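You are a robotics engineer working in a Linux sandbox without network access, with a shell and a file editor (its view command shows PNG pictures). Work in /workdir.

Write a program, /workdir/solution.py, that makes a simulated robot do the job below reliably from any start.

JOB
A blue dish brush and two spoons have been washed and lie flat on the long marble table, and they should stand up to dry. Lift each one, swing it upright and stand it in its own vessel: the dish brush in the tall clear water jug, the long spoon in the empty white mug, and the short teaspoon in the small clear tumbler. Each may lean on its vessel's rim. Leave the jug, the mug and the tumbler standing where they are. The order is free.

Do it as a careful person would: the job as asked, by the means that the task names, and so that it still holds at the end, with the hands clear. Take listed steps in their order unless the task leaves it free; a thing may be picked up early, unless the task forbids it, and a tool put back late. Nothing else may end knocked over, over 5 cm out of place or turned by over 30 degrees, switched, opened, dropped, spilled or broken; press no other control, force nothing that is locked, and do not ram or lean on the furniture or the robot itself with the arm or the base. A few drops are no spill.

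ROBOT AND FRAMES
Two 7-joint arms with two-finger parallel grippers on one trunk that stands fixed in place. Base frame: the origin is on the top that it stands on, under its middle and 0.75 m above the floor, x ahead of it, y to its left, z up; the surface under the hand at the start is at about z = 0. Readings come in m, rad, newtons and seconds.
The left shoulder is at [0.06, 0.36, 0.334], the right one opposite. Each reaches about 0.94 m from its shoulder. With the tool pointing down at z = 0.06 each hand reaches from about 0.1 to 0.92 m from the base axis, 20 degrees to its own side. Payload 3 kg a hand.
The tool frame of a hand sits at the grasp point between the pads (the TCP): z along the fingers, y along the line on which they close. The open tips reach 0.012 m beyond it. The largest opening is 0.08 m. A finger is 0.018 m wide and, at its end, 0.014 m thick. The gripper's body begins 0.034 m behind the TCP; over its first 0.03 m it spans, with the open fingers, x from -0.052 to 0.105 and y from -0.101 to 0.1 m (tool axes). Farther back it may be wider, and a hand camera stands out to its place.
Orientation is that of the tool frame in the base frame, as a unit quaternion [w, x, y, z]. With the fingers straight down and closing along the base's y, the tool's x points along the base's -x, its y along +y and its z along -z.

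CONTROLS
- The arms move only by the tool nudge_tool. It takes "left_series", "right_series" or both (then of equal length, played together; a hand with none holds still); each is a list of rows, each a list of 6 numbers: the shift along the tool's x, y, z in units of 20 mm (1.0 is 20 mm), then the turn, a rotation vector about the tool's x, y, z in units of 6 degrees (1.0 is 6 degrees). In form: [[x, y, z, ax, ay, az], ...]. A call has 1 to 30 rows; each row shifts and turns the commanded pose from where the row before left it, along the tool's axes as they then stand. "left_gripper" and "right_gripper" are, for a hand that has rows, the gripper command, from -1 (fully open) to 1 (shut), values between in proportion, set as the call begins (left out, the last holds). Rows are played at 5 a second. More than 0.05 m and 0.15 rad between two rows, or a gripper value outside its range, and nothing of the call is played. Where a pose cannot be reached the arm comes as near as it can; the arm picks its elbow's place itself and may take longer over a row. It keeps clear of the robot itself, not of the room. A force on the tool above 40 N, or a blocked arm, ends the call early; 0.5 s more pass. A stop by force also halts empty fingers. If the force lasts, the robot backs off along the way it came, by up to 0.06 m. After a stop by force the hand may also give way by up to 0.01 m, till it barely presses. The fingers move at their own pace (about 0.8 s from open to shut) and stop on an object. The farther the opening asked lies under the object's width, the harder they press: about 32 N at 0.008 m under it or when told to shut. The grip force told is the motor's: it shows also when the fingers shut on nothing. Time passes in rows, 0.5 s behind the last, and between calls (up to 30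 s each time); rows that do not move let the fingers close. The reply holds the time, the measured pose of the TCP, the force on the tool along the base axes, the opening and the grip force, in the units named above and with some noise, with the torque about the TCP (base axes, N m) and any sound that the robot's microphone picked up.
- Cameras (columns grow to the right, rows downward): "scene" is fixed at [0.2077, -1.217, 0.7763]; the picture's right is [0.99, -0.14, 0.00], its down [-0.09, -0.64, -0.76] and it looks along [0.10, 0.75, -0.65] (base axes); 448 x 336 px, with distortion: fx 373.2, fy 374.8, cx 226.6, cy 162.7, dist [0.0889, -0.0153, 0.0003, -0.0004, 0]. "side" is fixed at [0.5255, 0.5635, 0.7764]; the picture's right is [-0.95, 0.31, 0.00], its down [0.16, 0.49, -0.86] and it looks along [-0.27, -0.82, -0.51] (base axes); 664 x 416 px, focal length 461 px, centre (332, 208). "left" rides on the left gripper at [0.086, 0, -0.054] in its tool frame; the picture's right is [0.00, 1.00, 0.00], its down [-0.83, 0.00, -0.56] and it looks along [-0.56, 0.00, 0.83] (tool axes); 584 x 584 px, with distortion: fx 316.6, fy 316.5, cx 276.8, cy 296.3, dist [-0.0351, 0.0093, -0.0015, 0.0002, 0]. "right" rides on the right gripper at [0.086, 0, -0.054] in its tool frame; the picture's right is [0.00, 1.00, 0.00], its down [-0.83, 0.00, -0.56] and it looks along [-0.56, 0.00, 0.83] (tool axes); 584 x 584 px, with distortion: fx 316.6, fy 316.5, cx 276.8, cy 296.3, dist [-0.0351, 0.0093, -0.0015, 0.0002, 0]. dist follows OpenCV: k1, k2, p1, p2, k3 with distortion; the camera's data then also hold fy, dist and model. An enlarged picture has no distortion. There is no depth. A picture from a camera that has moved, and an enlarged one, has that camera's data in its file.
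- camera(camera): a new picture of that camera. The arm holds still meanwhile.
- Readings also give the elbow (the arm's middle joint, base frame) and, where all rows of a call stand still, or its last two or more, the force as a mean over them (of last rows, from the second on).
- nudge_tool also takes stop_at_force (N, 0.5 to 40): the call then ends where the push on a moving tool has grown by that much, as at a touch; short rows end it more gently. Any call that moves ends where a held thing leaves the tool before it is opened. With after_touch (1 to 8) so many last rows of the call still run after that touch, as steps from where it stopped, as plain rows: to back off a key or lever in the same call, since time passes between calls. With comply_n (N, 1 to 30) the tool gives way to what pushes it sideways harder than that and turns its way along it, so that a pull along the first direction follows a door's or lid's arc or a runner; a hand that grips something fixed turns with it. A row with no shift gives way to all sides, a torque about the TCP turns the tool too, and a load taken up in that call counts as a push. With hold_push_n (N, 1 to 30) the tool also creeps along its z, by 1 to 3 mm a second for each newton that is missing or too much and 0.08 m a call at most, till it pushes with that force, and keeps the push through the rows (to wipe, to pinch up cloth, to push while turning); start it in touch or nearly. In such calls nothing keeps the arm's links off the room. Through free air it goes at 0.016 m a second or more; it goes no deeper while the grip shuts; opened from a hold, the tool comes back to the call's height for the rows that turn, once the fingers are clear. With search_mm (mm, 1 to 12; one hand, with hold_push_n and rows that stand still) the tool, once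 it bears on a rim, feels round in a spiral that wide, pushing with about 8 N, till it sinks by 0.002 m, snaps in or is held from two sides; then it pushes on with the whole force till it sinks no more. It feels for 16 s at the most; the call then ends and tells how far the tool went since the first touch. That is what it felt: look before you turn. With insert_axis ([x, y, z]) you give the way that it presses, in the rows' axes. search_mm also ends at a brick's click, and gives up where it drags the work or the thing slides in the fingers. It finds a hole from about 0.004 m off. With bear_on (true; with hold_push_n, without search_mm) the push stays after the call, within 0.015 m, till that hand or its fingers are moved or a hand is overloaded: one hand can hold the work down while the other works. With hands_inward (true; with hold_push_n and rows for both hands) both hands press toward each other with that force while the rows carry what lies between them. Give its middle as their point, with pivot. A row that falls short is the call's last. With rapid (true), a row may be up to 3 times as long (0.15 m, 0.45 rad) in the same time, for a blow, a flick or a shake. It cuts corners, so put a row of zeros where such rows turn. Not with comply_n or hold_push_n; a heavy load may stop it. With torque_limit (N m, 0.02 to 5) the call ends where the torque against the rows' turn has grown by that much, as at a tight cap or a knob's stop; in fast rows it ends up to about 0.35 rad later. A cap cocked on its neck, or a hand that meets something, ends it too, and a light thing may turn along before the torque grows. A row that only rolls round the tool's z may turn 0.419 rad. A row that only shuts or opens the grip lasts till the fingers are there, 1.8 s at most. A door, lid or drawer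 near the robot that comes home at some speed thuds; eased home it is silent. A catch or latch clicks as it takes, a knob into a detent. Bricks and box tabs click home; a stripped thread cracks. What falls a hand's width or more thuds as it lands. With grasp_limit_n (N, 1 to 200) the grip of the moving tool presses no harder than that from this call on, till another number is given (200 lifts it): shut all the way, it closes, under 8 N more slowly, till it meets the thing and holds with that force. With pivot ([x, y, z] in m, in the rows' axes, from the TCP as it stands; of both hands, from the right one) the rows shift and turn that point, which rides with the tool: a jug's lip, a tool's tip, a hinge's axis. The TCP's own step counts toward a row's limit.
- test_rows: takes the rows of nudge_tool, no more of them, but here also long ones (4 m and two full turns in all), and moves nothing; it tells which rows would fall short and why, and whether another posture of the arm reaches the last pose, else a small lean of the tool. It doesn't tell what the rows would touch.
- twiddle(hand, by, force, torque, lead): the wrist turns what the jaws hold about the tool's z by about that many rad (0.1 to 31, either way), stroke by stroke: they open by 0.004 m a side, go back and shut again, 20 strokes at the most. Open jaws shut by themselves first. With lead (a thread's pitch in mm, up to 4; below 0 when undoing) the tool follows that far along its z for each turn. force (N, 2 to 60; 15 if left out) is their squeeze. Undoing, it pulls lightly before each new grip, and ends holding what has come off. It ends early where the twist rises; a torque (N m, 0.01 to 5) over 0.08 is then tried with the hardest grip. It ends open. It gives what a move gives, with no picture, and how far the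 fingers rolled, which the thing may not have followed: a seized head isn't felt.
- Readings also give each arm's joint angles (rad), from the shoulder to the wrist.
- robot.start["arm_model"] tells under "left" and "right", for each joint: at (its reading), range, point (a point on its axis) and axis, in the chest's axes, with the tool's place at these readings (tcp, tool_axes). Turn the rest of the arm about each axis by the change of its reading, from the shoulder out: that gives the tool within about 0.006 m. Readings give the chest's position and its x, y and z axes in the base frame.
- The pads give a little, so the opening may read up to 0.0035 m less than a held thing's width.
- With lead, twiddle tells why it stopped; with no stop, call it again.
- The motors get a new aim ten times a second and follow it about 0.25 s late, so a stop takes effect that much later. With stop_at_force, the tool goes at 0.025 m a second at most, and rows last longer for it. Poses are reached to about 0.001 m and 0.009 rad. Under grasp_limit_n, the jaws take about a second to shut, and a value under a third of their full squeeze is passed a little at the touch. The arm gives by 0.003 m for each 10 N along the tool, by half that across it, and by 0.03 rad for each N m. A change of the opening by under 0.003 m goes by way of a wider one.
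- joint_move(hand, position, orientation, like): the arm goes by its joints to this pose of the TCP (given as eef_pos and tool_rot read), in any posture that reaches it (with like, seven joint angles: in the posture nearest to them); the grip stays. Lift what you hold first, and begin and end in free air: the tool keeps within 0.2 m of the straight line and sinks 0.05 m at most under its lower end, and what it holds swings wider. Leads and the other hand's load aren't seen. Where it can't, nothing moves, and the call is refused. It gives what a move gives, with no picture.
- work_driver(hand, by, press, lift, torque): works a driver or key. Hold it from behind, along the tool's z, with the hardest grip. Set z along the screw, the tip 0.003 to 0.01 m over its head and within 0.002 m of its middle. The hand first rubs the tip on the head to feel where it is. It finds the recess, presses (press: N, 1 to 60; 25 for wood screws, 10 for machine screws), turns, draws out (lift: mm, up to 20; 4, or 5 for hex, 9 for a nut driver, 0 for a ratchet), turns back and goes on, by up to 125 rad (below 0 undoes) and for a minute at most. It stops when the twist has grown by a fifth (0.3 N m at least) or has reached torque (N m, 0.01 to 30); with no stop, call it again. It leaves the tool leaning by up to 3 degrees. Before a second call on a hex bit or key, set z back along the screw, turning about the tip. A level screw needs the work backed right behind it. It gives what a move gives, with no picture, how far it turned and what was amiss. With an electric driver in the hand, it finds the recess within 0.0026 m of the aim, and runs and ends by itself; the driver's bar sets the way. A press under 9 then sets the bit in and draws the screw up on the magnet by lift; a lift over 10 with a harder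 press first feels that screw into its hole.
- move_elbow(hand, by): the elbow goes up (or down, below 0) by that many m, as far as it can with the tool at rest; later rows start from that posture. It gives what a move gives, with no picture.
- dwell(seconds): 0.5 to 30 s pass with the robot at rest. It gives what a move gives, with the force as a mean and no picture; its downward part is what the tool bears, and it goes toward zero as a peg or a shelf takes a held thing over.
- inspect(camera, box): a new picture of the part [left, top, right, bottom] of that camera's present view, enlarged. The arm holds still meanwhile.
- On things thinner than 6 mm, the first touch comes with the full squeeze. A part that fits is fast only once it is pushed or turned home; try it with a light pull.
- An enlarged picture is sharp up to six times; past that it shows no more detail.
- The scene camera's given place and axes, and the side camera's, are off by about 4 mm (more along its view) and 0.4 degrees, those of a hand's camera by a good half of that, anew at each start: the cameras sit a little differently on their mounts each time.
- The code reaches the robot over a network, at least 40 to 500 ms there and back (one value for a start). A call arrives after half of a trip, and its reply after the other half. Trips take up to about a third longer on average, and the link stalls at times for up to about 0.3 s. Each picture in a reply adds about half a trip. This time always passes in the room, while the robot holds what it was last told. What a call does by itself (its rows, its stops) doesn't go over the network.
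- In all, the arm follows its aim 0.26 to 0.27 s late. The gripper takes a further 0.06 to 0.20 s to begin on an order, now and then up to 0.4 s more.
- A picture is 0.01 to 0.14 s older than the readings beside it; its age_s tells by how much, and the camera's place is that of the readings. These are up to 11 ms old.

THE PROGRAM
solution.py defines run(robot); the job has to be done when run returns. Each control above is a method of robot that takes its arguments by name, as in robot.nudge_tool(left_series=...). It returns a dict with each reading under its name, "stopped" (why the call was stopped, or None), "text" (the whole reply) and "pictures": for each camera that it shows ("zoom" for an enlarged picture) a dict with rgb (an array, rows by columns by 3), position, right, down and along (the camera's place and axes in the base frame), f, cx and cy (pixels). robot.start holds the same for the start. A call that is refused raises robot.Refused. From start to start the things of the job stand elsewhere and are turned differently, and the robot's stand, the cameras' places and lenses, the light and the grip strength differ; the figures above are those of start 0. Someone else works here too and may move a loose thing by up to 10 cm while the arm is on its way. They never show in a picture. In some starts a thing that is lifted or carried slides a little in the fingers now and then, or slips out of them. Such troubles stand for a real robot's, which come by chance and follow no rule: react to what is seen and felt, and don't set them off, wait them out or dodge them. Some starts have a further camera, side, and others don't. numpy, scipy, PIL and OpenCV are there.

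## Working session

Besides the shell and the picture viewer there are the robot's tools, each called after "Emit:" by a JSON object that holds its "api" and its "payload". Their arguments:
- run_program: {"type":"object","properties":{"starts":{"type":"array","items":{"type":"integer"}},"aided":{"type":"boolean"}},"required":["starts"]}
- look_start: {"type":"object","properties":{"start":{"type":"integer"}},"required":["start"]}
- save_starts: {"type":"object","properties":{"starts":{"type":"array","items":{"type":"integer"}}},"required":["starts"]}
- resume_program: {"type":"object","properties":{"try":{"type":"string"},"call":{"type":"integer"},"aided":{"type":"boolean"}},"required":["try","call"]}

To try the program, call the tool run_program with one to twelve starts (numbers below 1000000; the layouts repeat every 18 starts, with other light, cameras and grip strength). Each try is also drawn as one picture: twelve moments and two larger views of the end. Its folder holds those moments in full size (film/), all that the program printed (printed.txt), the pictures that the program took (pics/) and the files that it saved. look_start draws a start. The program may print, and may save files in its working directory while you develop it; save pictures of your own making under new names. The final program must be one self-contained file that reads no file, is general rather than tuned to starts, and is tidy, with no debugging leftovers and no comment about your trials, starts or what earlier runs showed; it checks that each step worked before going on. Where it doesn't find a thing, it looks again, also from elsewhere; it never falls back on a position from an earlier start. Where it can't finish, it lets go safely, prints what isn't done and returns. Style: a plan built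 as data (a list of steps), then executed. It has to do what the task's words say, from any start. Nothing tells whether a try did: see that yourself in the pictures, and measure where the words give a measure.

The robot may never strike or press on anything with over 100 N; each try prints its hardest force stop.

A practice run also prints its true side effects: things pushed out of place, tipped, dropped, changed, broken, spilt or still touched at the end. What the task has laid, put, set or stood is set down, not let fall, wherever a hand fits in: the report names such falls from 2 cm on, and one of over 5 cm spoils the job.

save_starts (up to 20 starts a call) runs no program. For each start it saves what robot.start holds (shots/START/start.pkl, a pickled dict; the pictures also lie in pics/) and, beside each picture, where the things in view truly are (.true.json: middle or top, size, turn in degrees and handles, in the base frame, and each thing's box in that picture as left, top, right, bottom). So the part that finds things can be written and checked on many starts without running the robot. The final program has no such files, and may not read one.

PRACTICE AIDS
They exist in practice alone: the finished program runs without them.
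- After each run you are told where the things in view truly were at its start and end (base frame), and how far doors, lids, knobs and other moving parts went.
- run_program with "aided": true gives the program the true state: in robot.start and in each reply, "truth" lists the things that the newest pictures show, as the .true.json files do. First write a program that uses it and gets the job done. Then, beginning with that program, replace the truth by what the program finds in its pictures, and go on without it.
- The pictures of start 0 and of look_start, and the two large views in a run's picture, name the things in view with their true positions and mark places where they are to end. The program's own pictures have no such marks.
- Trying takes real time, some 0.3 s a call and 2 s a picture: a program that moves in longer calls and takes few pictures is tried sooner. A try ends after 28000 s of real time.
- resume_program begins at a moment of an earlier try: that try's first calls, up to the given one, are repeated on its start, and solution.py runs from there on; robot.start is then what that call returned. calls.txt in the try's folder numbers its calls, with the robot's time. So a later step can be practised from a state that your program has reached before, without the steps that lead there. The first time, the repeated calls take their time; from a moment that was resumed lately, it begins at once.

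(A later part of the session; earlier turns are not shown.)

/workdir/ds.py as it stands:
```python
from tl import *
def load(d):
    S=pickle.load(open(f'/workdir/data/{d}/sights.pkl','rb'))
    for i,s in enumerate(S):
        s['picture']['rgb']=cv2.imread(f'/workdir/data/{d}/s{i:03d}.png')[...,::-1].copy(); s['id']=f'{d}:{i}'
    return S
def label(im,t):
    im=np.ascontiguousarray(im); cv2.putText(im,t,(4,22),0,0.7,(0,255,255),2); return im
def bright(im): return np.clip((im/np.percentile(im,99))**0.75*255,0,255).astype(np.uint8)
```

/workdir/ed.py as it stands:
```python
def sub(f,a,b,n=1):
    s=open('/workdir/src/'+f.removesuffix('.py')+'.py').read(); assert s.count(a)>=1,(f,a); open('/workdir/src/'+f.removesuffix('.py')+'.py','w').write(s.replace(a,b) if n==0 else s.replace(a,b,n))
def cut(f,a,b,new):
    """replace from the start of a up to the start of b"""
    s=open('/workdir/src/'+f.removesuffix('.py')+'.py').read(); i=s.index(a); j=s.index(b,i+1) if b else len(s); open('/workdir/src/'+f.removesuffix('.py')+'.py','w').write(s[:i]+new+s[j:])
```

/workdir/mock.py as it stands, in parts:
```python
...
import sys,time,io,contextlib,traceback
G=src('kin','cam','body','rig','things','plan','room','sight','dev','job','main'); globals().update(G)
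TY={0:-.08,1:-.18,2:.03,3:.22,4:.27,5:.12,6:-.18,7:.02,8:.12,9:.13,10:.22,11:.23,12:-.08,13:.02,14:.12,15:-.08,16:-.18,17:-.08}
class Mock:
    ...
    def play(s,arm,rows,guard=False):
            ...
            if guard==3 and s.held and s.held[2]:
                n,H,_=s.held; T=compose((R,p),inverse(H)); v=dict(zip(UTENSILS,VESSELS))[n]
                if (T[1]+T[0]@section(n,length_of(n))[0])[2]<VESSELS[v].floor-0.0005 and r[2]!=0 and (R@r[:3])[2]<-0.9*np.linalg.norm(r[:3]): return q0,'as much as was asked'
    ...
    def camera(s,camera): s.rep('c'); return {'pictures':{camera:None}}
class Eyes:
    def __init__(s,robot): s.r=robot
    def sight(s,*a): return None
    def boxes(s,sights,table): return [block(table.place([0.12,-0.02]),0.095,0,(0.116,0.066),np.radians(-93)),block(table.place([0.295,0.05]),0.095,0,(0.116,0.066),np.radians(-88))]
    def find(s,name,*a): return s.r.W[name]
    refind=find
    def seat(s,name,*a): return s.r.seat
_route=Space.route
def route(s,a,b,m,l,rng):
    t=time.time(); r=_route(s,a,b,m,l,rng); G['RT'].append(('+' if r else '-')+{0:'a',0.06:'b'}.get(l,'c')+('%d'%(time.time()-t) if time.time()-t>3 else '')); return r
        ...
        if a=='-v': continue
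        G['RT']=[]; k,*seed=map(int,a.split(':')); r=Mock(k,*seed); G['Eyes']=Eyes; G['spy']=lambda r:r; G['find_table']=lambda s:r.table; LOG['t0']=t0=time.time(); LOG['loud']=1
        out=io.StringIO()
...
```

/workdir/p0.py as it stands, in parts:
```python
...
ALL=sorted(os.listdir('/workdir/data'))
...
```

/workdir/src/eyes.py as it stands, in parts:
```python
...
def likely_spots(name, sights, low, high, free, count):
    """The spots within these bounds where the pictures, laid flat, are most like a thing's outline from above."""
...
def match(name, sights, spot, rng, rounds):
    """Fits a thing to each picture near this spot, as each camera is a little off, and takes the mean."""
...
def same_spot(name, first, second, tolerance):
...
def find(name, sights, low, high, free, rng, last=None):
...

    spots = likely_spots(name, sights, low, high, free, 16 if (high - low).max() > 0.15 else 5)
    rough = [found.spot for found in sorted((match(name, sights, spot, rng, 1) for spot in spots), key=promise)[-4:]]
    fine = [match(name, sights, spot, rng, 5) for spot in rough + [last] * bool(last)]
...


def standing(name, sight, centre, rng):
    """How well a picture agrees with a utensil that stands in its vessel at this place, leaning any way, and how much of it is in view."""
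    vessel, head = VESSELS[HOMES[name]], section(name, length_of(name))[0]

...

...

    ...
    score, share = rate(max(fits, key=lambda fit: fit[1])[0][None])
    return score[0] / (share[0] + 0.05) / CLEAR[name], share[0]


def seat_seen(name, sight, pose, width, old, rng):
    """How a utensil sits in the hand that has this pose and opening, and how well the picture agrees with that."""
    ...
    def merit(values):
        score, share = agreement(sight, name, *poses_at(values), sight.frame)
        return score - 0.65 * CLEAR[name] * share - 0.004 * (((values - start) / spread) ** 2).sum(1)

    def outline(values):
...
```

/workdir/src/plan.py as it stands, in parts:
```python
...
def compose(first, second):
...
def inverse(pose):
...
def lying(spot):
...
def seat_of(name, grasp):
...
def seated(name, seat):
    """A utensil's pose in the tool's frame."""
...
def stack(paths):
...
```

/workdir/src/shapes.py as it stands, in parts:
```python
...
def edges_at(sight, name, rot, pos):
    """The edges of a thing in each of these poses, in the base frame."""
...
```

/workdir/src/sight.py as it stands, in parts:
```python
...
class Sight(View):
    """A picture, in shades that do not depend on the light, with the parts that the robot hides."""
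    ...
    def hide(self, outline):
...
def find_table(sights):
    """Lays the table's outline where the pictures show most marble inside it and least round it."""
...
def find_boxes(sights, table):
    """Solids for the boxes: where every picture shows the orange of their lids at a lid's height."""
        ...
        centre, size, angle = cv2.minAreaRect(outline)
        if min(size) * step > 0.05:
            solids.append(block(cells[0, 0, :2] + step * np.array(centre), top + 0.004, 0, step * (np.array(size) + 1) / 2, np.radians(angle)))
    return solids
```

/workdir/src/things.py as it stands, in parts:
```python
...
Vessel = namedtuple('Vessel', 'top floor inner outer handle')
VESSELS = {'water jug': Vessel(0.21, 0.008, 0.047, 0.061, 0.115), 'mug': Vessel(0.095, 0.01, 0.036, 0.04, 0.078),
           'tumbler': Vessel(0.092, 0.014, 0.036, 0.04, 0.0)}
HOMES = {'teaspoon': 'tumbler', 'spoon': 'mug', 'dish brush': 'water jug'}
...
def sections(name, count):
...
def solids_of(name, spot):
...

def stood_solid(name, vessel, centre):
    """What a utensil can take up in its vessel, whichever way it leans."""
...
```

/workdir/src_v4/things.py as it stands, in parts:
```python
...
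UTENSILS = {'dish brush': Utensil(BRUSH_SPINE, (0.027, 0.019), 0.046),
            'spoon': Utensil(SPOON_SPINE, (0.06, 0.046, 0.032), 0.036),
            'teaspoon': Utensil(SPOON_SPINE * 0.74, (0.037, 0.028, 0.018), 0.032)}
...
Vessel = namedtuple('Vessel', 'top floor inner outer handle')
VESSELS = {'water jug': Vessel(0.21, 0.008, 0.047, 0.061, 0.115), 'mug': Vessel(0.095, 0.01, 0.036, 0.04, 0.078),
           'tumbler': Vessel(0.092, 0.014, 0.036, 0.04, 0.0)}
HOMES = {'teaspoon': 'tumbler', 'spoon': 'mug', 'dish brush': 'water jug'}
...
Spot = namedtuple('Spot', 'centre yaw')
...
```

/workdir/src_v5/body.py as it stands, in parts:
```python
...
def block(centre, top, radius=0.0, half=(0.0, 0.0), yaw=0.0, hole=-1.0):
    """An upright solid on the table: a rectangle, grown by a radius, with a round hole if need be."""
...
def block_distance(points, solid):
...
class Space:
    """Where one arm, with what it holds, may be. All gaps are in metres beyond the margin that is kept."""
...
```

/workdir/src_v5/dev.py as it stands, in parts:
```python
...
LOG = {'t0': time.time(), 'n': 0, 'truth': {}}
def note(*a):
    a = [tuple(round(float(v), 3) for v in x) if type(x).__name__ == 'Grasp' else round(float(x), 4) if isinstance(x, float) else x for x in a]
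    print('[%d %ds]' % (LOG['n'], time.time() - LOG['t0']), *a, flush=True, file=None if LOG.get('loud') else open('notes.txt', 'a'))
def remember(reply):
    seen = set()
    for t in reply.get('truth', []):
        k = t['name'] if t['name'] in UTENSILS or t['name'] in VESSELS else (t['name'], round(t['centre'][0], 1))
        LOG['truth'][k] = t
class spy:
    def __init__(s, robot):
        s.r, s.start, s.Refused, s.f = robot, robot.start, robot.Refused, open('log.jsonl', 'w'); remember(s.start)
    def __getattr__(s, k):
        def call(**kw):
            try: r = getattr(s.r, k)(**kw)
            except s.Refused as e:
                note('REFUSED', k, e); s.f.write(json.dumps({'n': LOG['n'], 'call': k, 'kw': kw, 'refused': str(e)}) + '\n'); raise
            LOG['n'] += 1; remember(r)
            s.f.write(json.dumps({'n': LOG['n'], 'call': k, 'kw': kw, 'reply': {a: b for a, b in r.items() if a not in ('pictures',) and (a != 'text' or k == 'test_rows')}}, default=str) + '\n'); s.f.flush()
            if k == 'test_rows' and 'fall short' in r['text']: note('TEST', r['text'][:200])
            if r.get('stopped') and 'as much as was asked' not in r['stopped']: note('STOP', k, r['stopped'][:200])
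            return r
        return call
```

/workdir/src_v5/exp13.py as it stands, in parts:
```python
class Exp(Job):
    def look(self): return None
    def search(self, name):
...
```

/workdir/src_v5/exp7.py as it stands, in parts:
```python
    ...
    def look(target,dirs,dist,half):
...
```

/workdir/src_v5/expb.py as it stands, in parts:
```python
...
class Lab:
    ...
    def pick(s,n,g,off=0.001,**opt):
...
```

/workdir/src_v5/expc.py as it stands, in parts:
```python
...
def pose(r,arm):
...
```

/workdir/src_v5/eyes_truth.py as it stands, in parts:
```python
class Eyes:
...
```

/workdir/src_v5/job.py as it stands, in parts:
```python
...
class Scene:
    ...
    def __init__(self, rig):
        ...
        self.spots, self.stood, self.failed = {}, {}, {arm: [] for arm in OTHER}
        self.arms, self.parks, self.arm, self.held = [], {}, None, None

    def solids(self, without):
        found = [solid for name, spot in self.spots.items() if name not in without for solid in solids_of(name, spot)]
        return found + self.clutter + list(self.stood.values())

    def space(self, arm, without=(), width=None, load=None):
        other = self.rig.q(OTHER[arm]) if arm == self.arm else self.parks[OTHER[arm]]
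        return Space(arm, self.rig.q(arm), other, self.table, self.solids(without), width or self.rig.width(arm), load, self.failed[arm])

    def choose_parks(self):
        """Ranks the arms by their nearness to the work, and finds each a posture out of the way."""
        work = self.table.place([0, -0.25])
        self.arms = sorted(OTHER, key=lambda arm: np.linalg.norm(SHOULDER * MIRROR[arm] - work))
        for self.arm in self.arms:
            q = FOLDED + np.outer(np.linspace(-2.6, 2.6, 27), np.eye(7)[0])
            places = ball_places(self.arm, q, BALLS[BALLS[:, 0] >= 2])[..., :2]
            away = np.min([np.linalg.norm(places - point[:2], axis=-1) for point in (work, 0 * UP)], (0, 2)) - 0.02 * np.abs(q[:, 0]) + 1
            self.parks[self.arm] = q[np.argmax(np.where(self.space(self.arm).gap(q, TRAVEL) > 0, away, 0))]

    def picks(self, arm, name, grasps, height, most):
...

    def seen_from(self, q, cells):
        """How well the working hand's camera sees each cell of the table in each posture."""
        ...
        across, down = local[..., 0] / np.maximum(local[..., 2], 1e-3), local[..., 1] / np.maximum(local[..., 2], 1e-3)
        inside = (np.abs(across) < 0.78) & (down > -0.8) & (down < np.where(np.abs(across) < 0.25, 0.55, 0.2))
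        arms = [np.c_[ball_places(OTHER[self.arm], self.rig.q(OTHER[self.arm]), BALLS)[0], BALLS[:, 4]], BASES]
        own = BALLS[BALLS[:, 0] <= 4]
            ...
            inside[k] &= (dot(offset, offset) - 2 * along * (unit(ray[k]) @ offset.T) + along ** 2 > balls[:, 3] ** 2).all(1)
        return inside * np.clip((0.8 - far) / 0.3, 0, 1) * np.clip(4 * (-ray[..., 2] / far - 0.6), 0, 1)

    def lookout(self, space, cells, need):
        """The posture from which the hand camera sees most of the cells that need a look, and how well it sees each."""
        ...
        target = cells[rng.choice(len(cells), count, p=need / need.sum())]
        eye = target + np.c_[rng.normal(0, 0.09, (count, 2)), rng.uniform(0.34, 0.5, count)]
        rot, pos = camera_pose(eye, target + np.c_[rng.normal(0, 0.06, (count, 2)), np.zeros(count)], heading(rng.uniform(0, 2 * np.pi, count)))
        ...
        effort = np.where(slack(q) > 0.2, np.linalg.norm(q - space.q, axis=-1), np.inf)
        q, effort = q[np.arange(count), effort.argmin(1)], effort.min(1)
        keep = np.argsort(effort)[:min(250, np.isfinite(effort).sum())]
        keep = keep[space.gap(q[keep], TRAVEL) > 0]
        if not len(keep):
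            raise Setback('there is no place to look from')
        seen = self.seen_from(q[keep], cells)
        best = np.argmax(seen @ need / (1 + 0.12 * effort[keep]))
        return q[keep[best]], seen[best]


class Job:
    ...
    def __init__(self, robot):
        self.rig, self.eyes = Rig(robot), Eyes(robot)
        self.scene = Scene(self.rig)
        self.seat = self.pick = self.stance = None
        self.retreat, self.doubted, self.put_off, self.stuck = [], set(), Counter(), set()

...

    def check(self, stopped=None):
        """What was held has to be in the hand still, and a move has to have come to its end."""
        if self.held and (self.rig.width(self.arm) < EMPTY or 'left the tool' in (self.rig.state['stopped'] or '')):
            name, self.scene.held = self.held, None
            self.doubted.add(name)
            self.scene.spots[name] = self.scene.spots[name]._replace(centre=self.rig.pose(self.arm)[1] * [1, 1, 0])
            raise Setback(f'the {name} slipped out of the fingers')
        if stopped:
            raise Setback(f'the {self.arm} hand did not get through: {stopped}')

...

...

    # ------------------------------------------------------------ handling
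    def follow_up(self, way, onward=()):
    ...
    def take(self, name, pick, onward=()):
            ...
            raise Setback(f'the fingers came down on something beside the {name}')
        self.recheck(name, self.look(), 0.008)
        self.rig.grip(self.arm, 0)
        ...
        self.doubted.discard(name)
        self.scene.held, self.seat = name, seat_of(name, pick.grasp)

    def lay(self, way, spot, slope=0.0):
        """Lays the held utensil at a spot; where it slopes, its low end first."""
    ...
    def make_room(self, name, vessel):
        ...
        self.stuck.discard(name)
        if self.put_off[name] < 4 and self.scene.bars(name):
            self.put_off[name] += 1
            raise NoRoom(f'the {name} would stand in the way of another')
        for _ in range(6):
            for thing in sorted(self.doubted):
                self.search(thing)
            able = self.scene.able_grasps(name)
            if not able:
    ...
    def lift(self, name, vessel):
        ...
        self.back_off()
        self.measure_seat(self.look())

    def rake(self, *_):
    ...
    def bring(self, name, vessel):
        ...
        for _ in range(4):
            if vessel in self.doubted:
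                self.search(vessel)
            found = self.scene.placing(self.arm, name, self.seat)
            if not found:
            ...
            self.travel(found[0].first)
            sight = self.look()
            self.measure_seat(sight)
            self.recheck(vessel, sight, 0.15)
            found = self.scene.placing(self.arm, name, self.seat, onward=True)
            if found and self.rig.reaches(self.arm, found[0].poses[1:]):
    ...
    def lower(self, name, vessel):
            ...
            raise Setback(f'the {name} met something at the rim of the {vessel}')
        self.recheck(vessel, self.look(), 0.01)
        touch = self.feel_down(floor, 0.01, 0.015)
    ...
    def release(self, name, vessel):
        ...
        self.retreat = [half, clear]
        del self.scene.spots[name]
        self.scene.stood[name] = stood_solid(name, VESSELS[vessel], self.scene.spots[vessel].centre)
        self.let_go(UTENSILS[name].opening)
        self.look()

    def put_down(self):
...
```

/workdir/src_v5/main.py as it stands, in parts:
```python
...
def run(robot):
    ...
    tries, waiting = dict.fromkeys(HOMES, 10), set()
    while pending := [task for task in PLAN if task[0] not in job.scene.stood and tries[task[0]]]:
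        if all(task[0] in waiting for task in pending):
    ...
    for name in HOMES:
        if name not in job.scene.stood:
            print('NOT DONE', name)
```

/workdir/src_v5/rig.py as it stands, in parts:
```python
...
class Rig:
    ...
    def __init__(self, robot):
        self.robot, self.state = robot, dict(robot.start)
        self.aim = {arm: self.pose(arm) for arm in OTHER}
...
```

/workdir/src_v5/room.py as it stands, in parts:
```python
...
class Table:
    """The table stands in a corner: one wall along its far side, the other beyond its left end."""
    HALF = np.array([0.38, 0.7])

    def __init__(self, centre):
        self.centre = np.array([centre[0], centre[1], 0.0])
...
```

```bash
cd /workdir && export OMP_NUM_THREADS=1 && cat > e1.py <<'EOF'
from ed import *
# ---- eyes
sub('eyes',"    spots = likely_spots(name, sights, low, high, free, 16 if (high - low).max() > 0.15 else 5)\n",
"    spots = likely_spots(name, sights, low, high, free, 20 if (high - low).max() > 0.15 else 5)\n    spots = [spot for spot in spots if free(points_of(name, spot)).mean() > 0.7]\n")
sub('eyes',"    return score[0] / (share[0] + 0.05) / CLEAR[name], share[0]\n","    return score[0] / (share[0] + 0.1) / CLEAR[name]\n")
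sub('eyes',", leaning any way, and how much of it is in view.",", leaning any way.")
sub('eyes',"        return score - 0.65 * CLEAR[name] * share - 0.004 * (((values - start) / spread) ** 2).sum(1)\n","        return score - 0.65 * CLEAR[name] * share - 0.004 * (((values - start) / spread) ** 2).sum(1) - (np.abs(values[:, 1] - old.pitch) > 1.4)\n")
sub('things',"def stood_solid(",'''def points_of(name, spot):
    """Points round a vessel's rim or along a lying utensil."""
    points = ring(VESSELS[name].inner, 12) + VESSELS[name].top * UP if name in VESSELS else sections(name, 12)[0]
    return spot.centre + points @ turned(UP, spot.yaw).T


def stood_solid(''')
sub('sight',"        if min(size) * step > 0.05:\n","        if min(size) * step > 0.08:\n")
# ---- scene
cut('job',"    def solids(self, without):","    def space(self, arm",'''    def solids(self, without):
        """All that is in the way. A vessel that is yet to be found may be anywhere."""
        found = [solid for name, spot in self.spots.items() if name not in without for solid in solids_of(name, spot)]
        anywhere = [block(self.table.place([0.18, 0]), vessel.top + 0.03, 0, Table.HALF - [0.18, 0]) for name, vessel in VESSELS.items() if name not in self.spots]
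        return found + anywhere + self.clutter + list(self.stood.values())

    def find(self, name, sights, without, last=None):
        """The best match of a thing on the open table, or close to where it last was."""
        taken = self.clutter + [block(spot.centre, 1, VESSELS[other].outer) if other in VESSELS else solids_of(other, spot)[0]
                                for other, spot in self.spots.items() if other != name and other not in without]

        def free(points):
            return np.min([block_distance(points, solid) for solid in taken] + [self.table.inset(points) + 0.04], 0) > 0.004

        bounds = self.table.place(np.array([-Table.HALF, [Table.HALF[0], Table.OPEN]])) if last is None else last.centre + [[-0.03], [0.03]]
        return find(name, sights, bounds.min(0)[:2], bounds.max(0)[:2], free, self.rig.rng, last)

''')
sub('job',"self.arms, self.parks, self.arm, self.held = [], {}, None, None\n","self.arms, self.parks, self.arm, self.held, self.eyes = [], {}, None, None, []\n")
sub('room',"    HALF = np.array([0.38, 0.7])\n","    HALF = np.array([0.38, 0.7])\n    OPEN = 0.28  # from here on, the corner is crowded with other things\n")
sub('job',"def seen_from(self, q, cells):","def seen_from(self, q, cells, reach):")
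sub('job',"        inside = (np.abs(across) < 0.78) & (down > -0.8) & (down < np.where(np.abs(across) < 0.25, 0.55, 0.2))\n",
"        inside = (np.abs(across) < 0.78) & (down > -0.8) & (down < 0.2) & ((np.abs(across) > 0.2) | (self.held is None))\n")
sub('job',"np.clip((0.8 - far) / 0.3, 0, 1)","np.clip(2.7 * (1 - far / reach), 0, 1)")
sub('job',"def lookout(self, space, cells, need):","def lookout(self, space, cells, need, reach):")
sub('job',"rng.uniform(0.34, 0.5, count)]","rng.uniform(0.42 * reach, 0.5, count)]")
sub('job',"""        q, effort = q[np.arange(count), effort.argmin(1)], effort.min(1)
""","""        q, effort = q[np.arange(count), effort.argmin(1)], effort.min(1)
        effort += sum(5 * np.exp(-np.linalg.norm(eye - earlier, axis=1) / 0.06) for earlier in self.eyes[-5:])
""")
sub('job',"""        seen = self.seen_from(q[keep], cells)
        best = np.argmax(seen @ need / (1 + 0.12 * effort[keep]))
""","""        seen = self.seen_from(q[keep], cells, reach)
        best = np.argmax((seen @ need + 0.01) / (1 + 0.12 * effort[keep]))
        self.eyes.append(eye[keep[best]])
""")
sub('job',"self.rig, self.eyes = Rig(robot), Eyes(robot)\n","self.rig = Rig(robot)\n")
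sub('job',"self.retreat, self.doubted, self.put_off, self.stuck = [], set(), Counter(), set()","self.retreat, self.doubted, self.put_off, self.stuck, self.done = [], {*UTENSILS, *VESSELS}, Counter(), set(), set()")
cut('job',"    def look(self):","    # ------------------------------------------------------------ handling",'''    def look(self, at_load=False):
        """A picture from the working hand. A vessel that it should show, and does not, is doubted from now on."""
        sight = Sight(self.rig.picture(self.arm), self.arm, self.rig.state)
        if at_load:
            self.measure_seat(sight)
        if self.held:
            rot, pos = compose(self.rig.pose(self.arm), seated(self.held, self.seat))
            sight.hide(edges_at(sight, self.held, rot[None], pos[None])[0][0])
        for name in VESSELS.keys() - self.doubted:
            found = match(name, [sight], self.scene.spots[name], self.rig.rng, 4)
            if found.view > 0.9 and found.quality < 0.25:
                note('doubt', name, found.quality, found.view)
                self.doubted.add(name)
        return sight

    def go_and_look(self, cells, need, reach=0.8):
        """Takes the hand camera to where it sees most of the cells that need a look, and lessens their need."""
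        q, seen = self.scene.lookout(self.space(), cells, need, reach)
        self.travel(q)
        need *= 1 - 0.7 * seen
        return self.look()

    def look_at(self, points):
        return self.go_and_look(points, np.ones(len(points)), 0.65 if self.held else 0.52)

    def survey(self):
        """Finds the table and what stands in the way, and gathers pictures of all of it."""
        scene = self.scene
        fixed = [Sight(picture, camera, self.rig.state) for camera, picture in self.rig.start['pictures'].items()]
        scene.table = find_table(fixed)
        scene.choose_parks()
        self.use(scene.arms[0])
        cells = scene.table.cells(0.05)
        need = np.interp(scene.table.local(cells)[:, 1], [0.1, 0.35], [1, 0.1])
        sights = [self.go_and_look(cells, need) for _ in range(7)]
        scene.table = find_table(fixed + sights)
        scene.clutter = [*find_boxes(fixed + sights, scene.table), block(scene.table.place([0.16, Table.OPEN + 0.22]), 0.27, 0, (0.22, 0.22))]
        note('table', scene.table.centre, [np.r_[scene.table.local(b[:3]), b[4:7]] for b in scene.clutter[:-1]])
        for name in [*VESSELS, *UTENSILS]:
            self.locate(name, sights, cells, need, 4)

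    def locate(self, name, sights, cells, need, rounds):
        """Finds a thing in these pictures or in further ones, and makes sure of it from close by; tells whether it did."""
        for _ in range(rounds):
            guess = self.scene.find(name, sights[-16:], self.doubted)
            note('guess', name, guess.quality, guess.view, error(name, guess.spot))
            if guess.quality > 0.62:
                sights.append(self.look_at(points_of(name, guess.spot)))
                found = self.scene.find(name, sights[-1:], self.doubted, guess.spot)
                note('close', name, found.quality, found.view, error(name, found.spot))
                if found.quality > 0.78 and found.view > 0.3 and same_spot(name, found.spot, guess.spot, 0.012):
                    self.scene.spots[name] = found.spot
                    self.doubted.discard(name)
                    return True
            sights.append(self.go_and_look(cells, need))
        return False

    def stands(self, name):
        """Whether a utensil is seen to stand in its vessel, from two places."""
        vessel, spot = HOMES[name], self.scene.spots[HOMES[name]]
        points, seen = np.vstack([points_of(vessel, spot), points_of(vessel, spot) + 0.05 * UP]), []
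        while len(seen) < 4 and sum(quality > 0.6 for quality in seen) < 2:
            seen.append(standing(name, self.look_at(points) if seen else self.look(), spot.centre, self.rig.rng))
        note('stands', name, np.array(seen))
        return sorted(seen)[-2] > 0.6

    def search(self, name):
        """Looks for a thing anew, first round where it last was. A utensil that got lost over its vessel may stand in it."""
        scene = self.scene
        cells = scene.table.cells(0.04)
        need = 0.02 * (scene.table.local(cells)[:, 1] < Table.OPEN)
        if name in scene.spots:
            need += np.exp(-np.linalg.norm(cells - scene.spots[name].centre, axis=1) ** 2 / 0.03)
        if self.locate(name, [self.go_and_look(cells, need)], cells, need, 3 if name in scene.stood else 6):
            scene.stood.pop(name, None)
        elif name in scene.stood and self.stands(name):
            self.done.add(name)
            scene.spots.pop(name, None)
            raise Setback(f'the {name} stands already')
        else:
            raise NoRoom(f'the {name} is not to be found')

    def recheck(self, name, sight, tolerance):
        """A thing has to be where it was; tells the small move from where it was thought to be."""
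        old = new = self.scene.spots[name]
        if name in VESSELS or match(name, [sight], old, self.rig.rng, 1).view > 0.3:
            quality, view, new = self.scene.find(name, [sight], self.doubted, old)
            note('recheck', name, quality, view, error(name, new))
            if quality < (0.52 if name == 'mug' else 0.35) or view < 0.2 or not same_spot(name, old, new, tolerance):
                self.doubted.add(name)
                raise Setback(f'the {name} is not where it was')
        self.scene.spots[name] = new if name in UTENSILS else old._replace(centre=new.centre)
        return compose(lying(new), inverse(lying(old)))

    def measure_seat(self, sight):
        seat, quality = seat_seen(self.held, sight, self.rig.pose(self.arm), self.rig.width(self.arm), self.seat, self.rig.rng)
        note('seat', self.held, quality, np.r_[1000 * seat.back, np.degrees(seat[1:4])].round(), seat_error(self.held, seat, self.rig.pose(self.arm)))
        if quality < 0.35:
            raise Setback(f'the {self.held} is not seen in the hand')
        self.seat = seat

''')
sub('job',"self.scene.held, self.seat = name, seat_of(name, pick.grasp)\n","self.scene.held, self.seat = name, seat_of(name, pick.grasp)\n        self.seat = self.seat._replace(roll=self.seat.roll + self.scene.spots[name].lie)\n")
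sub('job',"        self.measure_seat(self.look())\n","        self.look(at_load=True)\n")
sub('job',"""            sight = self.look()
            self.measure_seat(sight)
            self.recheck(vessel, sight, 0.15)
""","""            self.recheck(vessel, self.look(at_load=True), 0.03)
""")
sub('job',"            if vessel in self.doubted:\n                self.search(vessel)\n","            for thing in sorted(self.doubted & VESSELS.keys()):\n                self.search(thing)\n")
sub('job',"self.recheck(vessel, self.look(), 0.01)","self.recheck(vessel, self.look(), 0.015)")
sub('job',"self.recheck(name, self.look(), 0.008)","self.recheck(name, self.look(), 0.012)")
sub('job',"""        if self.put_off[name] < 4 and self.scene.bars(name):
            self.put_off[name] += 1
            raise NoRoom(f'the {name} would stand in the way of another')
        for _ in range(6):
            for thing in sorted(self.doubted):
                self.search(thing)
""","""        for turn in range(6):
            for thing in [thing for thing in (*VESSELS, name) if thing in self.doubted]:
                self.search(thing)
            if not turn and self.put_off[name] < 4 and self.scene.bars(name):
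                self.put_off[name] += 1
                raise NoRoom(f'the {name} would stand in the way of another')
""")
sub('job',"""        del self.scene.spots[name]
        self.scene.stood[name] = stood_solid(name, VESSELS[vessel], self.scene.spots[vessel].centre)
        self.let_go(UTENSILS[name].opening)
        self.look()
""","""        self.lose(name)
        self.let_go(UTENSILS[name].opening)
        if not self.stands(name):
            raise Setback(f'the {name} is not seen in the {vessel}')
        del self.scene.spots[name]
        self.done.add(name)
""")
sub('job',"""            name, self.scene.held = self.held, None
            self.doubted.add(name)
            self.scene.spots[name] = self.scene.spots[name]._replace(centre=self.rig.pose(self.arm)[1] * [1, 1, 0])
            raise Setback(f'the {name} slipped out of the fingers')
""","""            name = self.held
            self.lose(name)
            raise Setback(f'the {name} slipped out of the fingers')
""")
sub('job',"    def check(self, stopped=None):",'''    def lose(self, name):
        """The held utensil is taken to be under the hand, and in its vessel if that is near, till it is seen."""
        scene, home = self.scene, self.scene.spots[HOMES[name]].centre
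        scene.held, scene.spots[name] = None, Spot(self.rig.pose(self.arm)[1] * [1, 1, 0], scene.spots[name].yaw)
        if np.linalg.norm(scene.spots[name].centre - home) < 0.12:
            scene.stood[name] = stood_solid(name, VESSELS[HOMES[name]], home)
        self.doubted.add(name)

    def check(self, stopped=None):''')
sub('rig',"self.robot, self.state = robot, dict(robot.start)","self.robot, self.start, self.state = robot, robot.start, robot.start")
sub('job',"Sight(picture, camera, self.rig.state) for camera, picture in self.rig.start","Sight(picture, camera, self.rig.start) for camera, picture in self.rig.start")
sub('main',"task[0] not in job.scene.stood","task[0] not in job.done")
sub('main',"name not in job.scene.stood","name not in job.done")
sub('main',"> 1100","> 1800")
# ---- dev
cut('dev',"def remember(","class spy",'''def remember(reply):
    for t in reply.get('truth', []):
        if t['name'] == 'mug' and 'mug' in LOG['truth'] and np.linalg.norm(np.subtract(t['centre'], LOG['truth']['mug']['centre'])) > 0.17: continue
        if t['name'] in UTENSILS or t['name'] in VESSELS: LOG['truth'][t['name']] = t
def error(name, spot):
    t = LOG['truth'].get(name)
    if spot is None: return None
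    if not t: return 'at %.3f %.3f %.0f lie %.1f' % (*spot.centre[:2], np.degrees(spot.yaw), spot.lie)
    a = np.radians(t['yaw']); e = (spot.centre - np.array(t['centre']) + heading(a) * {'water jug': 0.025, 'mug': 0.017}.get(name, 0)) @ turned(UP, a) * 1000
    return 'e %.0f %.0f' % (e[0], e[1]) + ('' if name in ('mug', 'tumbler') else ' %.0f' % ((np.degrees(spot.yaw - a) + 180) % 360 - 180)) + (' lie %.0f/%.0f' % (np.degrees(spot.lie), t['tilt']) if spot.lie or t['tilt'] > 30 else '')
def seat_error(name, seat, pose):
    t = LOG['truth'].get(name)
    if not t: return ''
    R, p = compose(pose, seated(name, seat)); cz = {'spoon': 0.009, 'teaspoon': 0.007, 'dish brush': 0.02}[name]
    return 'e %.0f %.0f %.0f' % tuple((p + R @ [0, 0, cz] - t['centre']) @ R * 1000)
def keep(camera, picture, state):
    import inspect
    A = LOG.setdefault('all', [])
    A.append(dict(n=LOG['n'], camera=camera, why=[f.function for f in inspect.stack()[3:9]], task=LOG.get('task'), picture={k: v for k, v in picture.items() if k != 'rgb'}, state={k: v for k, v in state.items() if k not in ('pictures', 'truth', 'text', 'arm_model')}, truth=dict(LOG['truth'])))
    cv2.imwrite('s%03d.png' % (len(A) - 1), np.asarray(picture['rgb'])[..., ::-1]); pickle.dump(A, open('sights.pkl', 'wb'))
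''')
sub('dev',"remember(s.start)\n","remember(s.start); s.last = s.start\n        for c, p in s.start['pictures'].items(): keep(c, p, s.start)\n")
sub('dev',"LOG['n'] += 1; remember(r)\n","LOG['n'] += 1; remember(r)\n            if k == 'camera': keep(kw['camera'], r['pictures'][kw['camera']], s.last); LOG['pic'] = len(LOG['all']) - 1\n            elif 'left_eef_pos' in r: s.last = r\n")
sub('dev',"print('[%d %ds]' % (LOG['n'], time.time() - LOG['t0'])","print('[%d/%d %ds]' % (LOG['n'], LOG.get('pic', 0), time.time() - LOG['t0'])")
sub('dev',"round(float(x), 4)","round(float(x), 3)")
sub('things',"'mug': Vessel(0.095, 0.01, 0.036, 0.04, 0.078),\n           'tumbler': Vessel(0.092, 0.014, 0.036, 0.04, 0.0)}","'tumbler': Vessel(0.092, 0.014, 0.036, 0.04, 0.0),\n           'mug': Vessel(0.095, 0.01, 0.036, 0.04, 0.078)}")
EOF
python3 e1.py && python3 - <<'EOF'
import pickle
s=pickle.load(open('/workdir/shots/0/start.pkl','rb')); print([k for k in s])
import json,glob
for f in sorted(glob.glob('/workdir/shots/0/pics/*.true.json'))[:4]:
    print(f[-22:],[(t['name'],t['centre']) for t in (lambda j:j if isinstance(j,list) else j.get('things',j))(json.load(open(f))) if 'mug' in t['name']])
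EOF
cat > p18.py <<'EOF'
from p0 import *
for d in ALL[::2]:
    S=load(d); V=[Sight(s['picture'],s['camera'],s['state']) for s in S if 'survey' in s['why']]; T=find_table(V)
    print(d,[np.round(np.r_[T.local(b[:3]),np.sort(b[4:6])]*1000).astype(int).tolist() for b in find_boxes(V,T)])
EOF
python3 p18.py
```

```text
['stopped', 'text', 'time', 'left_eef_pos', 'left_tool_rot', 'left_force', 'left_ft_torque', 'left_grip_width', 'left_finger_force', 'left_joint angles', 'left_elbow', 'right_eef_pos', 'right_tool_rot', 'right_force', 'right_ft_torque', 'right_grip_width', 'right_finger_force', 'right_joint angles', 'right_elbow', 'chest position', 'chest axes', 'pictures', 'arm_model']
ics/000_left.true.json [('mug', [0.61, -0.465, 0.048])]
cs/000_right.true.json [('mug', [0.61, -0.465, 0.048])]
cs/000_scene.true.json [('mug', [0.61, -0.465, 0.048])]
ics/000_side.true.json [('mug', [0.61, -0.465, 0.048])]
023_18 [[311, 53, 66, 116], [137, -17, 67, 116]]
023_22 [[299, 45, 66, 114], [126, -25, 66, 115]]
024_19 [[308, 53, 65, 115], [136, -16, 66, 116]]
024_25 [[308, 43, 65, 115], [134, -28, 66, 115]]
026_19 [[308, 55, 65, 112], [136, -16, 67, 116]]
026_26 [[300, 55, 68, 112], [125, -15, 68, 112]]
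026_29 [[118, -28, 65, 115], [291, 40, 67, 112]]
026_32 [[299, 65, 66, 115], [126, -5, 67, 116]]
028_26 [[300, 55, 68, 112], [126, -14, 67, 115]]
028_31 [[310, 53, 66, 116], [136, -18, 65, 115], [-332, -422, 50, 90]]
028_39 [[299, 53, 66, 116], [126, -19, 66, 115]]
028_42 [[302, 54, 67, 116], [127, -14, 66, 116]]
028_46 [[296, 54, 66, 115], [124, -16, 66, 115]]
028_54 [[300, 65, 68, 112], [127, -5, 67, 115]]
```

```bash
cd /workdir && export OMP_NUM_THREADS=1 && sed -i 's/if min(size) \* step > 0.08:/if min(size) * step > 0.11:/' src/sight.py && python3 - <<'EOF'
s=open('mock.py').read()
s=s.replace("'room','sight','dev'","'room','sight','shapes','eyes','dev'")
i=s.index("class Eyes:"); j=s.index("_route=Space.route")
s=s[:i]+'''class Eyes:
    def boxes(s,sights,table): return [block(table.place([0.12,-0.02]),0.095,0,(0.116,0.066),np.radians(-93)),block(table.place([0.295,0.05]),0.095,0,(0.116,0.066),np.radians(-88))]
class Blind:
    eye=np.zeros(3)
    def __init__(s,*a): pass
    def hide(s,*a): pass
def stub(r):
    G.update(Sight=Blind,find_boxes=lambda s,t:Eyes.boxes(0,0,t),find=lambda n,*a:Match(1,1,r.W.get(n)) if n in r.W else Match(0,0,None),match=lambda n,*a:Match(1,1,r.W.get(n)),standing=lambda n,*a:float(n in r.done),seat_seen=lambda *a:(r.seat,1))
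'''+s[j:]
s=s.replace("G['Eyes']=Eyes;","stub(r);").replace("dict(zip(UTENSILS,VESSELS))[n]","HOMES[n]")
open('mock.py','w').write(s)
EOF
(timeout 575 python3 mock.py 0 3 4 5 6 7 8 9 > /tmp/o0 2>&1 & timeout 575 python3 mock.py 10 11 12 13 14 15 16 17 > /tmp/o1 2>&1; wait); cat /tmp/o0 /tmp/o1 | sed -E 's/\+{2,}a?/+/g' | cut -c1-330
```

```text
0 +-a4+b+ done 3 {'j': 123, 'c': 46, 'n': 75} 68s left teaspoon (0.62, 0.056, 0.349, 1.0, 0.0) skim  | left spoon (0.12, 0.076, -0.0, -1.0, 0.0) skim  | right brush (0.7, 0.119, 0.349, 1.0, 0.0) skim  [] 
3 +3+3+-a+b+ done 3 {'j': 115, 'c': 43, 'n': 67} 77s right teaspoon (0.45, 0.067, 0.175, 1.0, 0.0) HIGH  | left brush (0.2, 0.119, 0.0, 1.0, 0.0) HIGH  ['SETBACK the teaspoon is better left till there is more room'] 
4 +7+ done 3 {'j': 115, 'c': 43, 'n': 67} 55s right spoon (0.77, 0.106, -0.175, -1.0, 0.0) skim  | left brush (0.12, 0.099, 0.0, 1.0, 0.0) skim  [] 
5 +-a+b+ done 3 {'j': 116, 'c': 46, 'n': 75} 70s left teaspoon (0.12, 0.056, 0.0, 1.0, 0.0) skim  | right spoon (0.12, 0.076, 0.0, 1.0, 0.0) skim  | left brush (0.62, 0.099, 0.349, -1.0, 0.0) skim  [] 
6 +-a3+b+ done 3 {'j': 115, 'c': 46, 'n': 75} 60s right teaspoon (1.77, 0.042, 0.873, 1.0, 0.0) skim  | left spoon (0.2, 0.091, -0.0, -1.0, 0.0) skim  | right brush (0.45, 0.119, 0.175, -1.0, 0.0) skim  [] 
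7 + done 3 {'j': 113, 'c': 43, 'n': 64} 53s left spoon 2.333 [-0.018 -0.186 0.048] [ 0.021 -0.56 | right brush (0.12, 0.099, 0.0, 1.0, 0.0) skim  [] 
8 +-a7+b+ done 3 {'j': 111, 'c': 43, 'n': 66} 52s left teaspoon (1.42, 0.028, 0.349, 1.0, 0.0) skim  | right brush (0.2, 0.119, -0.0, -1.0, 0.0) skim  [] 
9 +4+ done 3 {'j': 163, 'c': 55, 'n': 101} 96s left teaspoon 3.831 [0.006 0.506 0.026] [ 0.763 -0.1 | left spoon (1.245, 0.076, 0.785, 1.0, 0.0) skim  | left teaspoon (2.645, 0.078, -0.785, -1.0, -0.209) s | left teaspoon (1.7, 0.067, -0.349, 1.0, 0.209) HIGH  | left teaspoon (0.37, 0.056, 0.175, 1.0, 0.0) skim  | left brush (0.
10 +-a-b+c+4+3-a4+b7+-a4-b5+c3+-a+b5+a done 3 {'j': 192, 'c': 52, 'n': 95} 171s right brush (2.605, 0.015, 0.785, 1.0, 0.0) skim  | left teaspoon (0.37, 0.056, -0.175, 1.0, 0.0) HIGH  | left teaspoon (1.37, 0.056, 0.873, 1.0, 0.0) skim  | left spoon (2.73, 0.011, -0.175, 1.0, -0.209) skim  | left spoon (2.605, 0.011, 0.785, 1.0,
11 +4+a-a5+b+ done 3 {'j': 153, 'c': 43, 'n': 66} 66s right spoon (0.2, 0.091, 0.0, 1.0, 0.0) HIGH  | left brush (0.62, 0.099, 0.349, 1.0, 0.0) skim  [] 
12 +-a5+b+ done 3 {'j': 104, 'c': 46, 'n': 74} 68s left teaspoon 4.397 [-0.114 -0.196 0.042] [ 0.645 0. | right spoon (1.73, 0.011, 0.175, 1.0, 0.0) skim  | right brush (0.7, 0.119, -0.349, -1.0, 0.0) skim  [] 
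13 +-a4-b7+c+-a4+b+ done 3 {'j': 112, 'c': 43, 'n': 67} 79s left spoon (0.52, 0.106, 0.0, 1.0, 0.0) skim  | right brush (2.045, 0.05, 0.785, 1.0, 0.0) skim  [] 
14 +-a+b+-a6+b+ done 3 {'j': 103, 'c': 43, 'n': 66} 68s right teaspoon (1.02, 0.078, -0.349, -1.0, 0.0) skim | left spoon (0.12, 0.076, 0.0, 1.0, 0.0) skim  [] 
15 +9+ done 3 {'j': 113, 'c': 49, 'n': 84} 71s left teaspoon (0.12, 0.056, 0.0, 1.0, 0.0) skim  | left spoon (0.12, 0.076, -0.0, -1.0, 0.0) skim  | right brush (2.77, 0.139, -0.175, 1.0, 0.419) skim  | right brush (1.645, 0.074, 0.785, 1.0, 0.0) skim  [] 
16 +-a4+b+ done 3 {'j': 113, 'c': 43, 'n': 66} 46s left spoon (1.98, 0.011, 0.349, 1.0, 0.0) skim  | right brush (0.37, 0.099, -0.175, -1.0, 0.0) skim  [] 
```

```bash
cd /workdir && ./build.sh kin cam body rig things plan room sight shapes eyes dev job main && python3 -c "import solution" && sed -i 's/s\/ \[0-9\]+s\\\]\/\]\/;/s\/ [0-9]+s\\]\/]\/;/; s/\^\\\[\[0-9\]\* \[0-9\]\*s\\\] --/^\\[[0-9\/]* [0-9]*s\\] --/' nt.sh && cat nt.sh
```

```text
#!/bin/bash
# nt.sh RUN_startN ... : compact notes (max 70 lines each; N=.. to change)
for d in "$@"; do echo "== $d"; grep -v '^\[[0-9/]* [0-9]*s\] --' runs/$d/notes.txt | grep -v REFUSED | sed -E 's/Spot\(centre=array\(//; s/, +0\. +\]\), yaw=np.float64\(([-0-9]*\.[0-9]{2})[0-9]*\)\)/] \1/; s/ [0-9]+s\]/]/; s/\] place ([0-9.]*) .*/] place \1/; s/dish brush/brush/; s/stopped (in row [0-9]+ )?\((left|right) hand\): /\1/; s/; the commanded.*//; s/SETBACK/!!/' | awk '{k=$0; sub(/^\[[0-9]*\] /,"",k); if(k!=p)print; p=k}' | cut -c1-110 | head -${N:-70}; done
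```

Emit:
{"api": "run_program", "payload": {"starts": [108,111,112,113,114,115,116,117,118,119,120,121], "aided": true}}

```text
start 108: the simulator could not run this start; take another

start 111: the simulator could not run this start; take another

start 112: the program ran to its end; ended at 361 s after 111 calls; force stops 0; side effects: none; picture: runs/029_start112/film.png
truly, at the start (base frame, m): dish brush middle [0.287, -0.19, 0.02], turned 81.0 degrees; water jug middle [0.592, -0.351, 0.105], turned 174.0 degrees; spoon middle [0.042, 0.146, 0.009], turned -33.0 degrees; mug middle [0.59, -0.071, 0.048], turned -101.0 degrees; teaspoon middle [0.162, -0.035, 0.007], turned 106.0 degrees; tumbler middle [0.351, 0.031, 0.046], turned -54.0 degrees
truly, at the end (base frame, m): dish brush middle [0.287, -0.19, 0.02], turned 81.0 degrees; water jug middle [0.592, -0.351, 0.105], turned 174.0 degrees; spoon middle [0.042, 0.146, 0.009], turned -33.0 degrees; mug middle [0.59, -0.071, 0.048], turned -101.0 degrees; teaspoon middle [0.222, 0.033, 0.007], turned 101.0 degrees; tumbler middle [0.351, 0.031, 0.046], turned -54.0 degrees; tissue middle [0.407, 0.25, 0.068]; bamboo lid middle [0.41, 0.25, 0.085], turned -93.0 degrees; tissue box middle [0.41, 0.25, 0.041], turned -93.0 degrees
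NOT DONE teaspoon
NOT DONE spoon
NOT DONE dish brush

start 113: the program ran to its end; ended at 281 s after 96 calls; force stops 0; side effects: none; picture: runs/029_start113/film.png
truly, at the start (base frame, m): dish brush middle [0.247, -0.348, 0.02], turned -116.0 degrees; water jug middle [0.537, -0.422, 0.105], turned -44.0 degrees; spoon middle [0.109, 0.131, 0.009], turned 74.0 degrees; mug middle [0.426, -0.222, 0.048], turned 174.0 degrees; teaspoon middle [0.242, -0.133, 0.007], turned 113.0 degrees; tumbler middle [0.47, -0.083, 0.046], turned -79.0 degrees
truly, at the end (base frame, m): dish brush middle [0.247, -0.348, 0.02], turned -116.0 degrees; water jug middle [0.537, -0.422, 0.105], turned -44.0 degrees; spoon middle [0.109, 0.131, 0.009], turned 74.0 degrees; mug middle [0.426, -0.223, 0.048], turned 175.0 degrees; teaspoon middle [0.395, -0.102, 0.007], turned -96.0 degrees; tumbler middle [0.47, -0.083, 0.046], turned -79.0 degrees; bamboo lid middle [0.41, 0.1, 0.085], turned -93.0 degrees; tissue middle [0.407, 0.1, 0.068]; tissue box middle [0.41, 0.1, 0.041], turned -93.0 degrees; bamboo lid middle [0.585, 0.17, 0.085], turned -88.0 degrees; tissue box middle [0.585, 0.17, 0.041], turned -88.0 degrees
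NOT DONE teaspoon
NOT DONE spoon
NOT DONE dish brush

start 114: the program ran to its end; ended at 343 s after 131 calls; force stops 0; side effects: none; picture: runs/029_start114/film.png
truly, at the start (base frame, m): dish brush middle [0.227, -0.58, 0.02], turned -11.0 degrees; water jug middle [0.55, -0.779, 0.105], turned -155.0 degrees; spoon middle [0.231, -0.183, 0.009], turned 142.0 degrees; mug middle [0.603, -0.595, 0.048], turned 48.0 degrees; teaspoon middle [-0.065, -0.462, 0.007], turned 81.0 degrees; tumbler middle [0.413, -0.441, 0.046], turned -122.0 degrees; bamboo lid middle [0.585, -0.13, 0.085], turned -88.0 degrees; bamboo lid middle [0.41, -0.2, 0.085], turned -93.0 degrees
truly, at the end (base frame, m): dish brush middle [0.227, -0.58, 0.02], turned -11.0 degrees; water jug middle [0.55, -0.779, 0.105], turned -155.0 degrees; spoon middle [0.231, -0.183, 0.009], turned 142.0 degrees; mug middle [0.603, -0.595, 0.048], turned 48.0 degrees; teaspoon middle [0.414, -0.428, 0.067], turned -93.0 degrees; tumbler middle [0.413, -0.441, 0.046], turned -122.0 degrees; bamboo lid middle [0.41, -0.2, 0.085], turned -93.0 degrees; tissue middle [0.406, -0.2, 0.068]; tissue box middle [0.41, -0.2, 0.041], turned -93.0 degrees; bamboo lid middle [0.585, -0.13, 0.085], turned -88.0 degrees
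NOT DONE spoon
NOT DONE dish brush

start 115: the simulator could not run this start; take another

start 116: the program ran to its end; ended at 318 s after 121 calls; force stops 0; side effects: none; picture: runs/029_start116/film.png
truly, at the start (base frame, m): dish brush middle [0.268, -0.431, 0.02], turned -127.0 degrees; water jug middle [0.596, -0.489, 0.105], turned -163.0 degrees; spoon middle [0.223, 0.139, 0.009], turned 38.0 degrees; mug middle [0.623, -0.108, 0.048], turned -178.0 degrees; teaspoon middle [0.083, -0.155, 0.007], turned 178.0 degrees; tumbler middle [0.278, -0.196, 0.046], turned -80.0 degrees; bamboo lid middle [0.41, 0.1, 0.085], turned -93.0 degrees; tissue middle [0.407, 0.1, 0.068]
truly, at the end (base frame, m): dish brush middle [0.268, -0.431, 0.02], turned -127.0 degrees; water jug middle [0.596, -0.489, 0.105], turned -163.0 degrees; spoon middle [0.223, 0.139, 0.009], turned 38.0 degrees; mug middle [0.623, -0.108, 0.048], turned -178.0 degrees; teaspoon middle [0.266, -0.193, 0.067], turned -7.0 degrees; tumbler middle [0.278, -0.196, 0.046], turned -80.0 degrees; bamboo lid middle [0.41, 0.1, 0.085], turned -93.0 degrees; tissue middle [0.407, 0.1, 0.068]; tissue box middle [0.41, 0.1, 0.041], turned -93.0 degrees
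NOT DONE spoon
NOT DONE dish brush

start 117: the simulator could not run this start; take another

start 118: the simulator could not run this start; take another

start 119: the simulator could not run this start; take another

start 120: the simulator could not run this start; take another

start 121: the simulator could not run this start; take another
```

```bash
cd /workdir; ls runs | grep 029; ls runs/029_start108 2>/dev/null | head; free -m; head -60 runs/029_start114/notes.txt | cut -c1-150; tail -5 runs/029_start114/notes.txt
```

```text
029_start108
029_start111
029_start112
029_start113
029_start114
029_start115
029_start116
029_start117
029_start118
029_start119
029_start120
029_start121
log.jsonl
pics
printed.txt
s000.png
s001.png
s002.png
s003.png
s004.png
s005.png
s006.png
               total        used        free      shared  buff/cache   available
Mem:            3984         347        3545          13         316        3637
Swap:              0           0           0
[30/10 93s] table [ 0.29 -0.18  0.  ] [array([0.296, 0.055, 0.066, 0.117, 0.034]), array([ 0.124, -0.014,  0.116,  0.067,  1.523])]
[30/10 99s] guess water jug 1.063 1.234 e 0 1 -51
[33/11 117s] close water jug 0.846 0.793 e 1 2 -3
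[33/11 1535s] guess tumbler 1.156 2.722 e -1 -2
[36/12 1547s] close tumbler 1.064 1.12 e -0 1
[36/12 1549s] guess mug 0.919 2.571 e 0 0
[39/13 1565s] close mug 1.086 1.023 e -2 0
[39/13 1572s] guess dish brush 0.917 3.794 e -2 -0 0
[43/14 1598s] close dish brush 0.979 1.23 e 0 -1 0
[43/14 1603s] guess spoon 1.097 2.728 e 2 0 -0
[48/15 1628s] close spoon 1.245 1.369 e 1 -0 -0
[48/15 1632s] guess teaspoon 0.0 0.1 e 434 70 -99
[52/16 1658s] guess teaspoon 0.899 1.108 e 23 8 6
[65/17 1712s] close teaspoon 1.163 0.755 e -1 -2 -1
[76/18 1761s] guess teaspoon 1.116 2.103 e -1 -0 -1
[82/19 1792s] close teaspoon 0.837 0.583 e -2 -1 0
[82/19 1792s] -- make_room teaspoon
[82/19 1802s] shift right teaspoon (1.77, 0.042, 0.873, 1.0, 0.0) skim Spot(centre=array([ 0.071, -0.65 ,  0.   ]), yaw=np.float64(1.857248044979163),
[87/20 1830s] recheck teaspoon 1.088 0.8 e -1 -0 0
[91/21 1846s] recheck teaspoon 0.91 0.72222227 e -9 -1 -0
[92/21 1853s] width 0.007 None
[97/22 1884s] recheck teaspoon 1.097 1.5 e 0 -1 1
[97/22 1888s] -- lift teaspoon
[97/22 1888s] lift right teaspoon (0.0, 0.037, 0.785, 1.0, 0.0) 0.464
[101/23 1905s] recheck teaspoon 1.146 1.5 e -2 -1 1
[103/24 1915s] recheck teaspoon 1.059 1.5 e 2 -1 1
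[107/25 1934s] recheck teaspoon 0.889 1.3185185 e -0 -1 1
[108/25 1940s] width 0.007 None
[110/26 1954s] seat teaspoon 1.002 [42. 45. -0.  1.] e 1 -0 -2
[110/26 1954s] -- bring teaspoon
[110/26 1954s] place 3.016
[115/27 1984s] seat teaspoon 0.808 [42. 56. -3.  0.] e -0 -0 4
[115/27 1985s] recheck tumbler 0.976 0.519 e 2 -1
[116/27 1991s] -- lower teaspoon
[120/28 2017s] recheck tumbler 0.946 0.8875 e 3 -1
[123/28 2037s] floor -0.004
[123/28 2037s] -- release teaspoon
[131/30 2074s] stands teaspoon [0.951 1.027]
[116/27 1991s] -- lower teaspoon
[120/28 2017s] recheck tumbler 0.946 0.8875 e 3 -1
[123/28 2037s] floor -0.004
[123/28 2037s] -- release teaspoon
[131/30 2074s] stands teaspoon [0.951 1.027]
```

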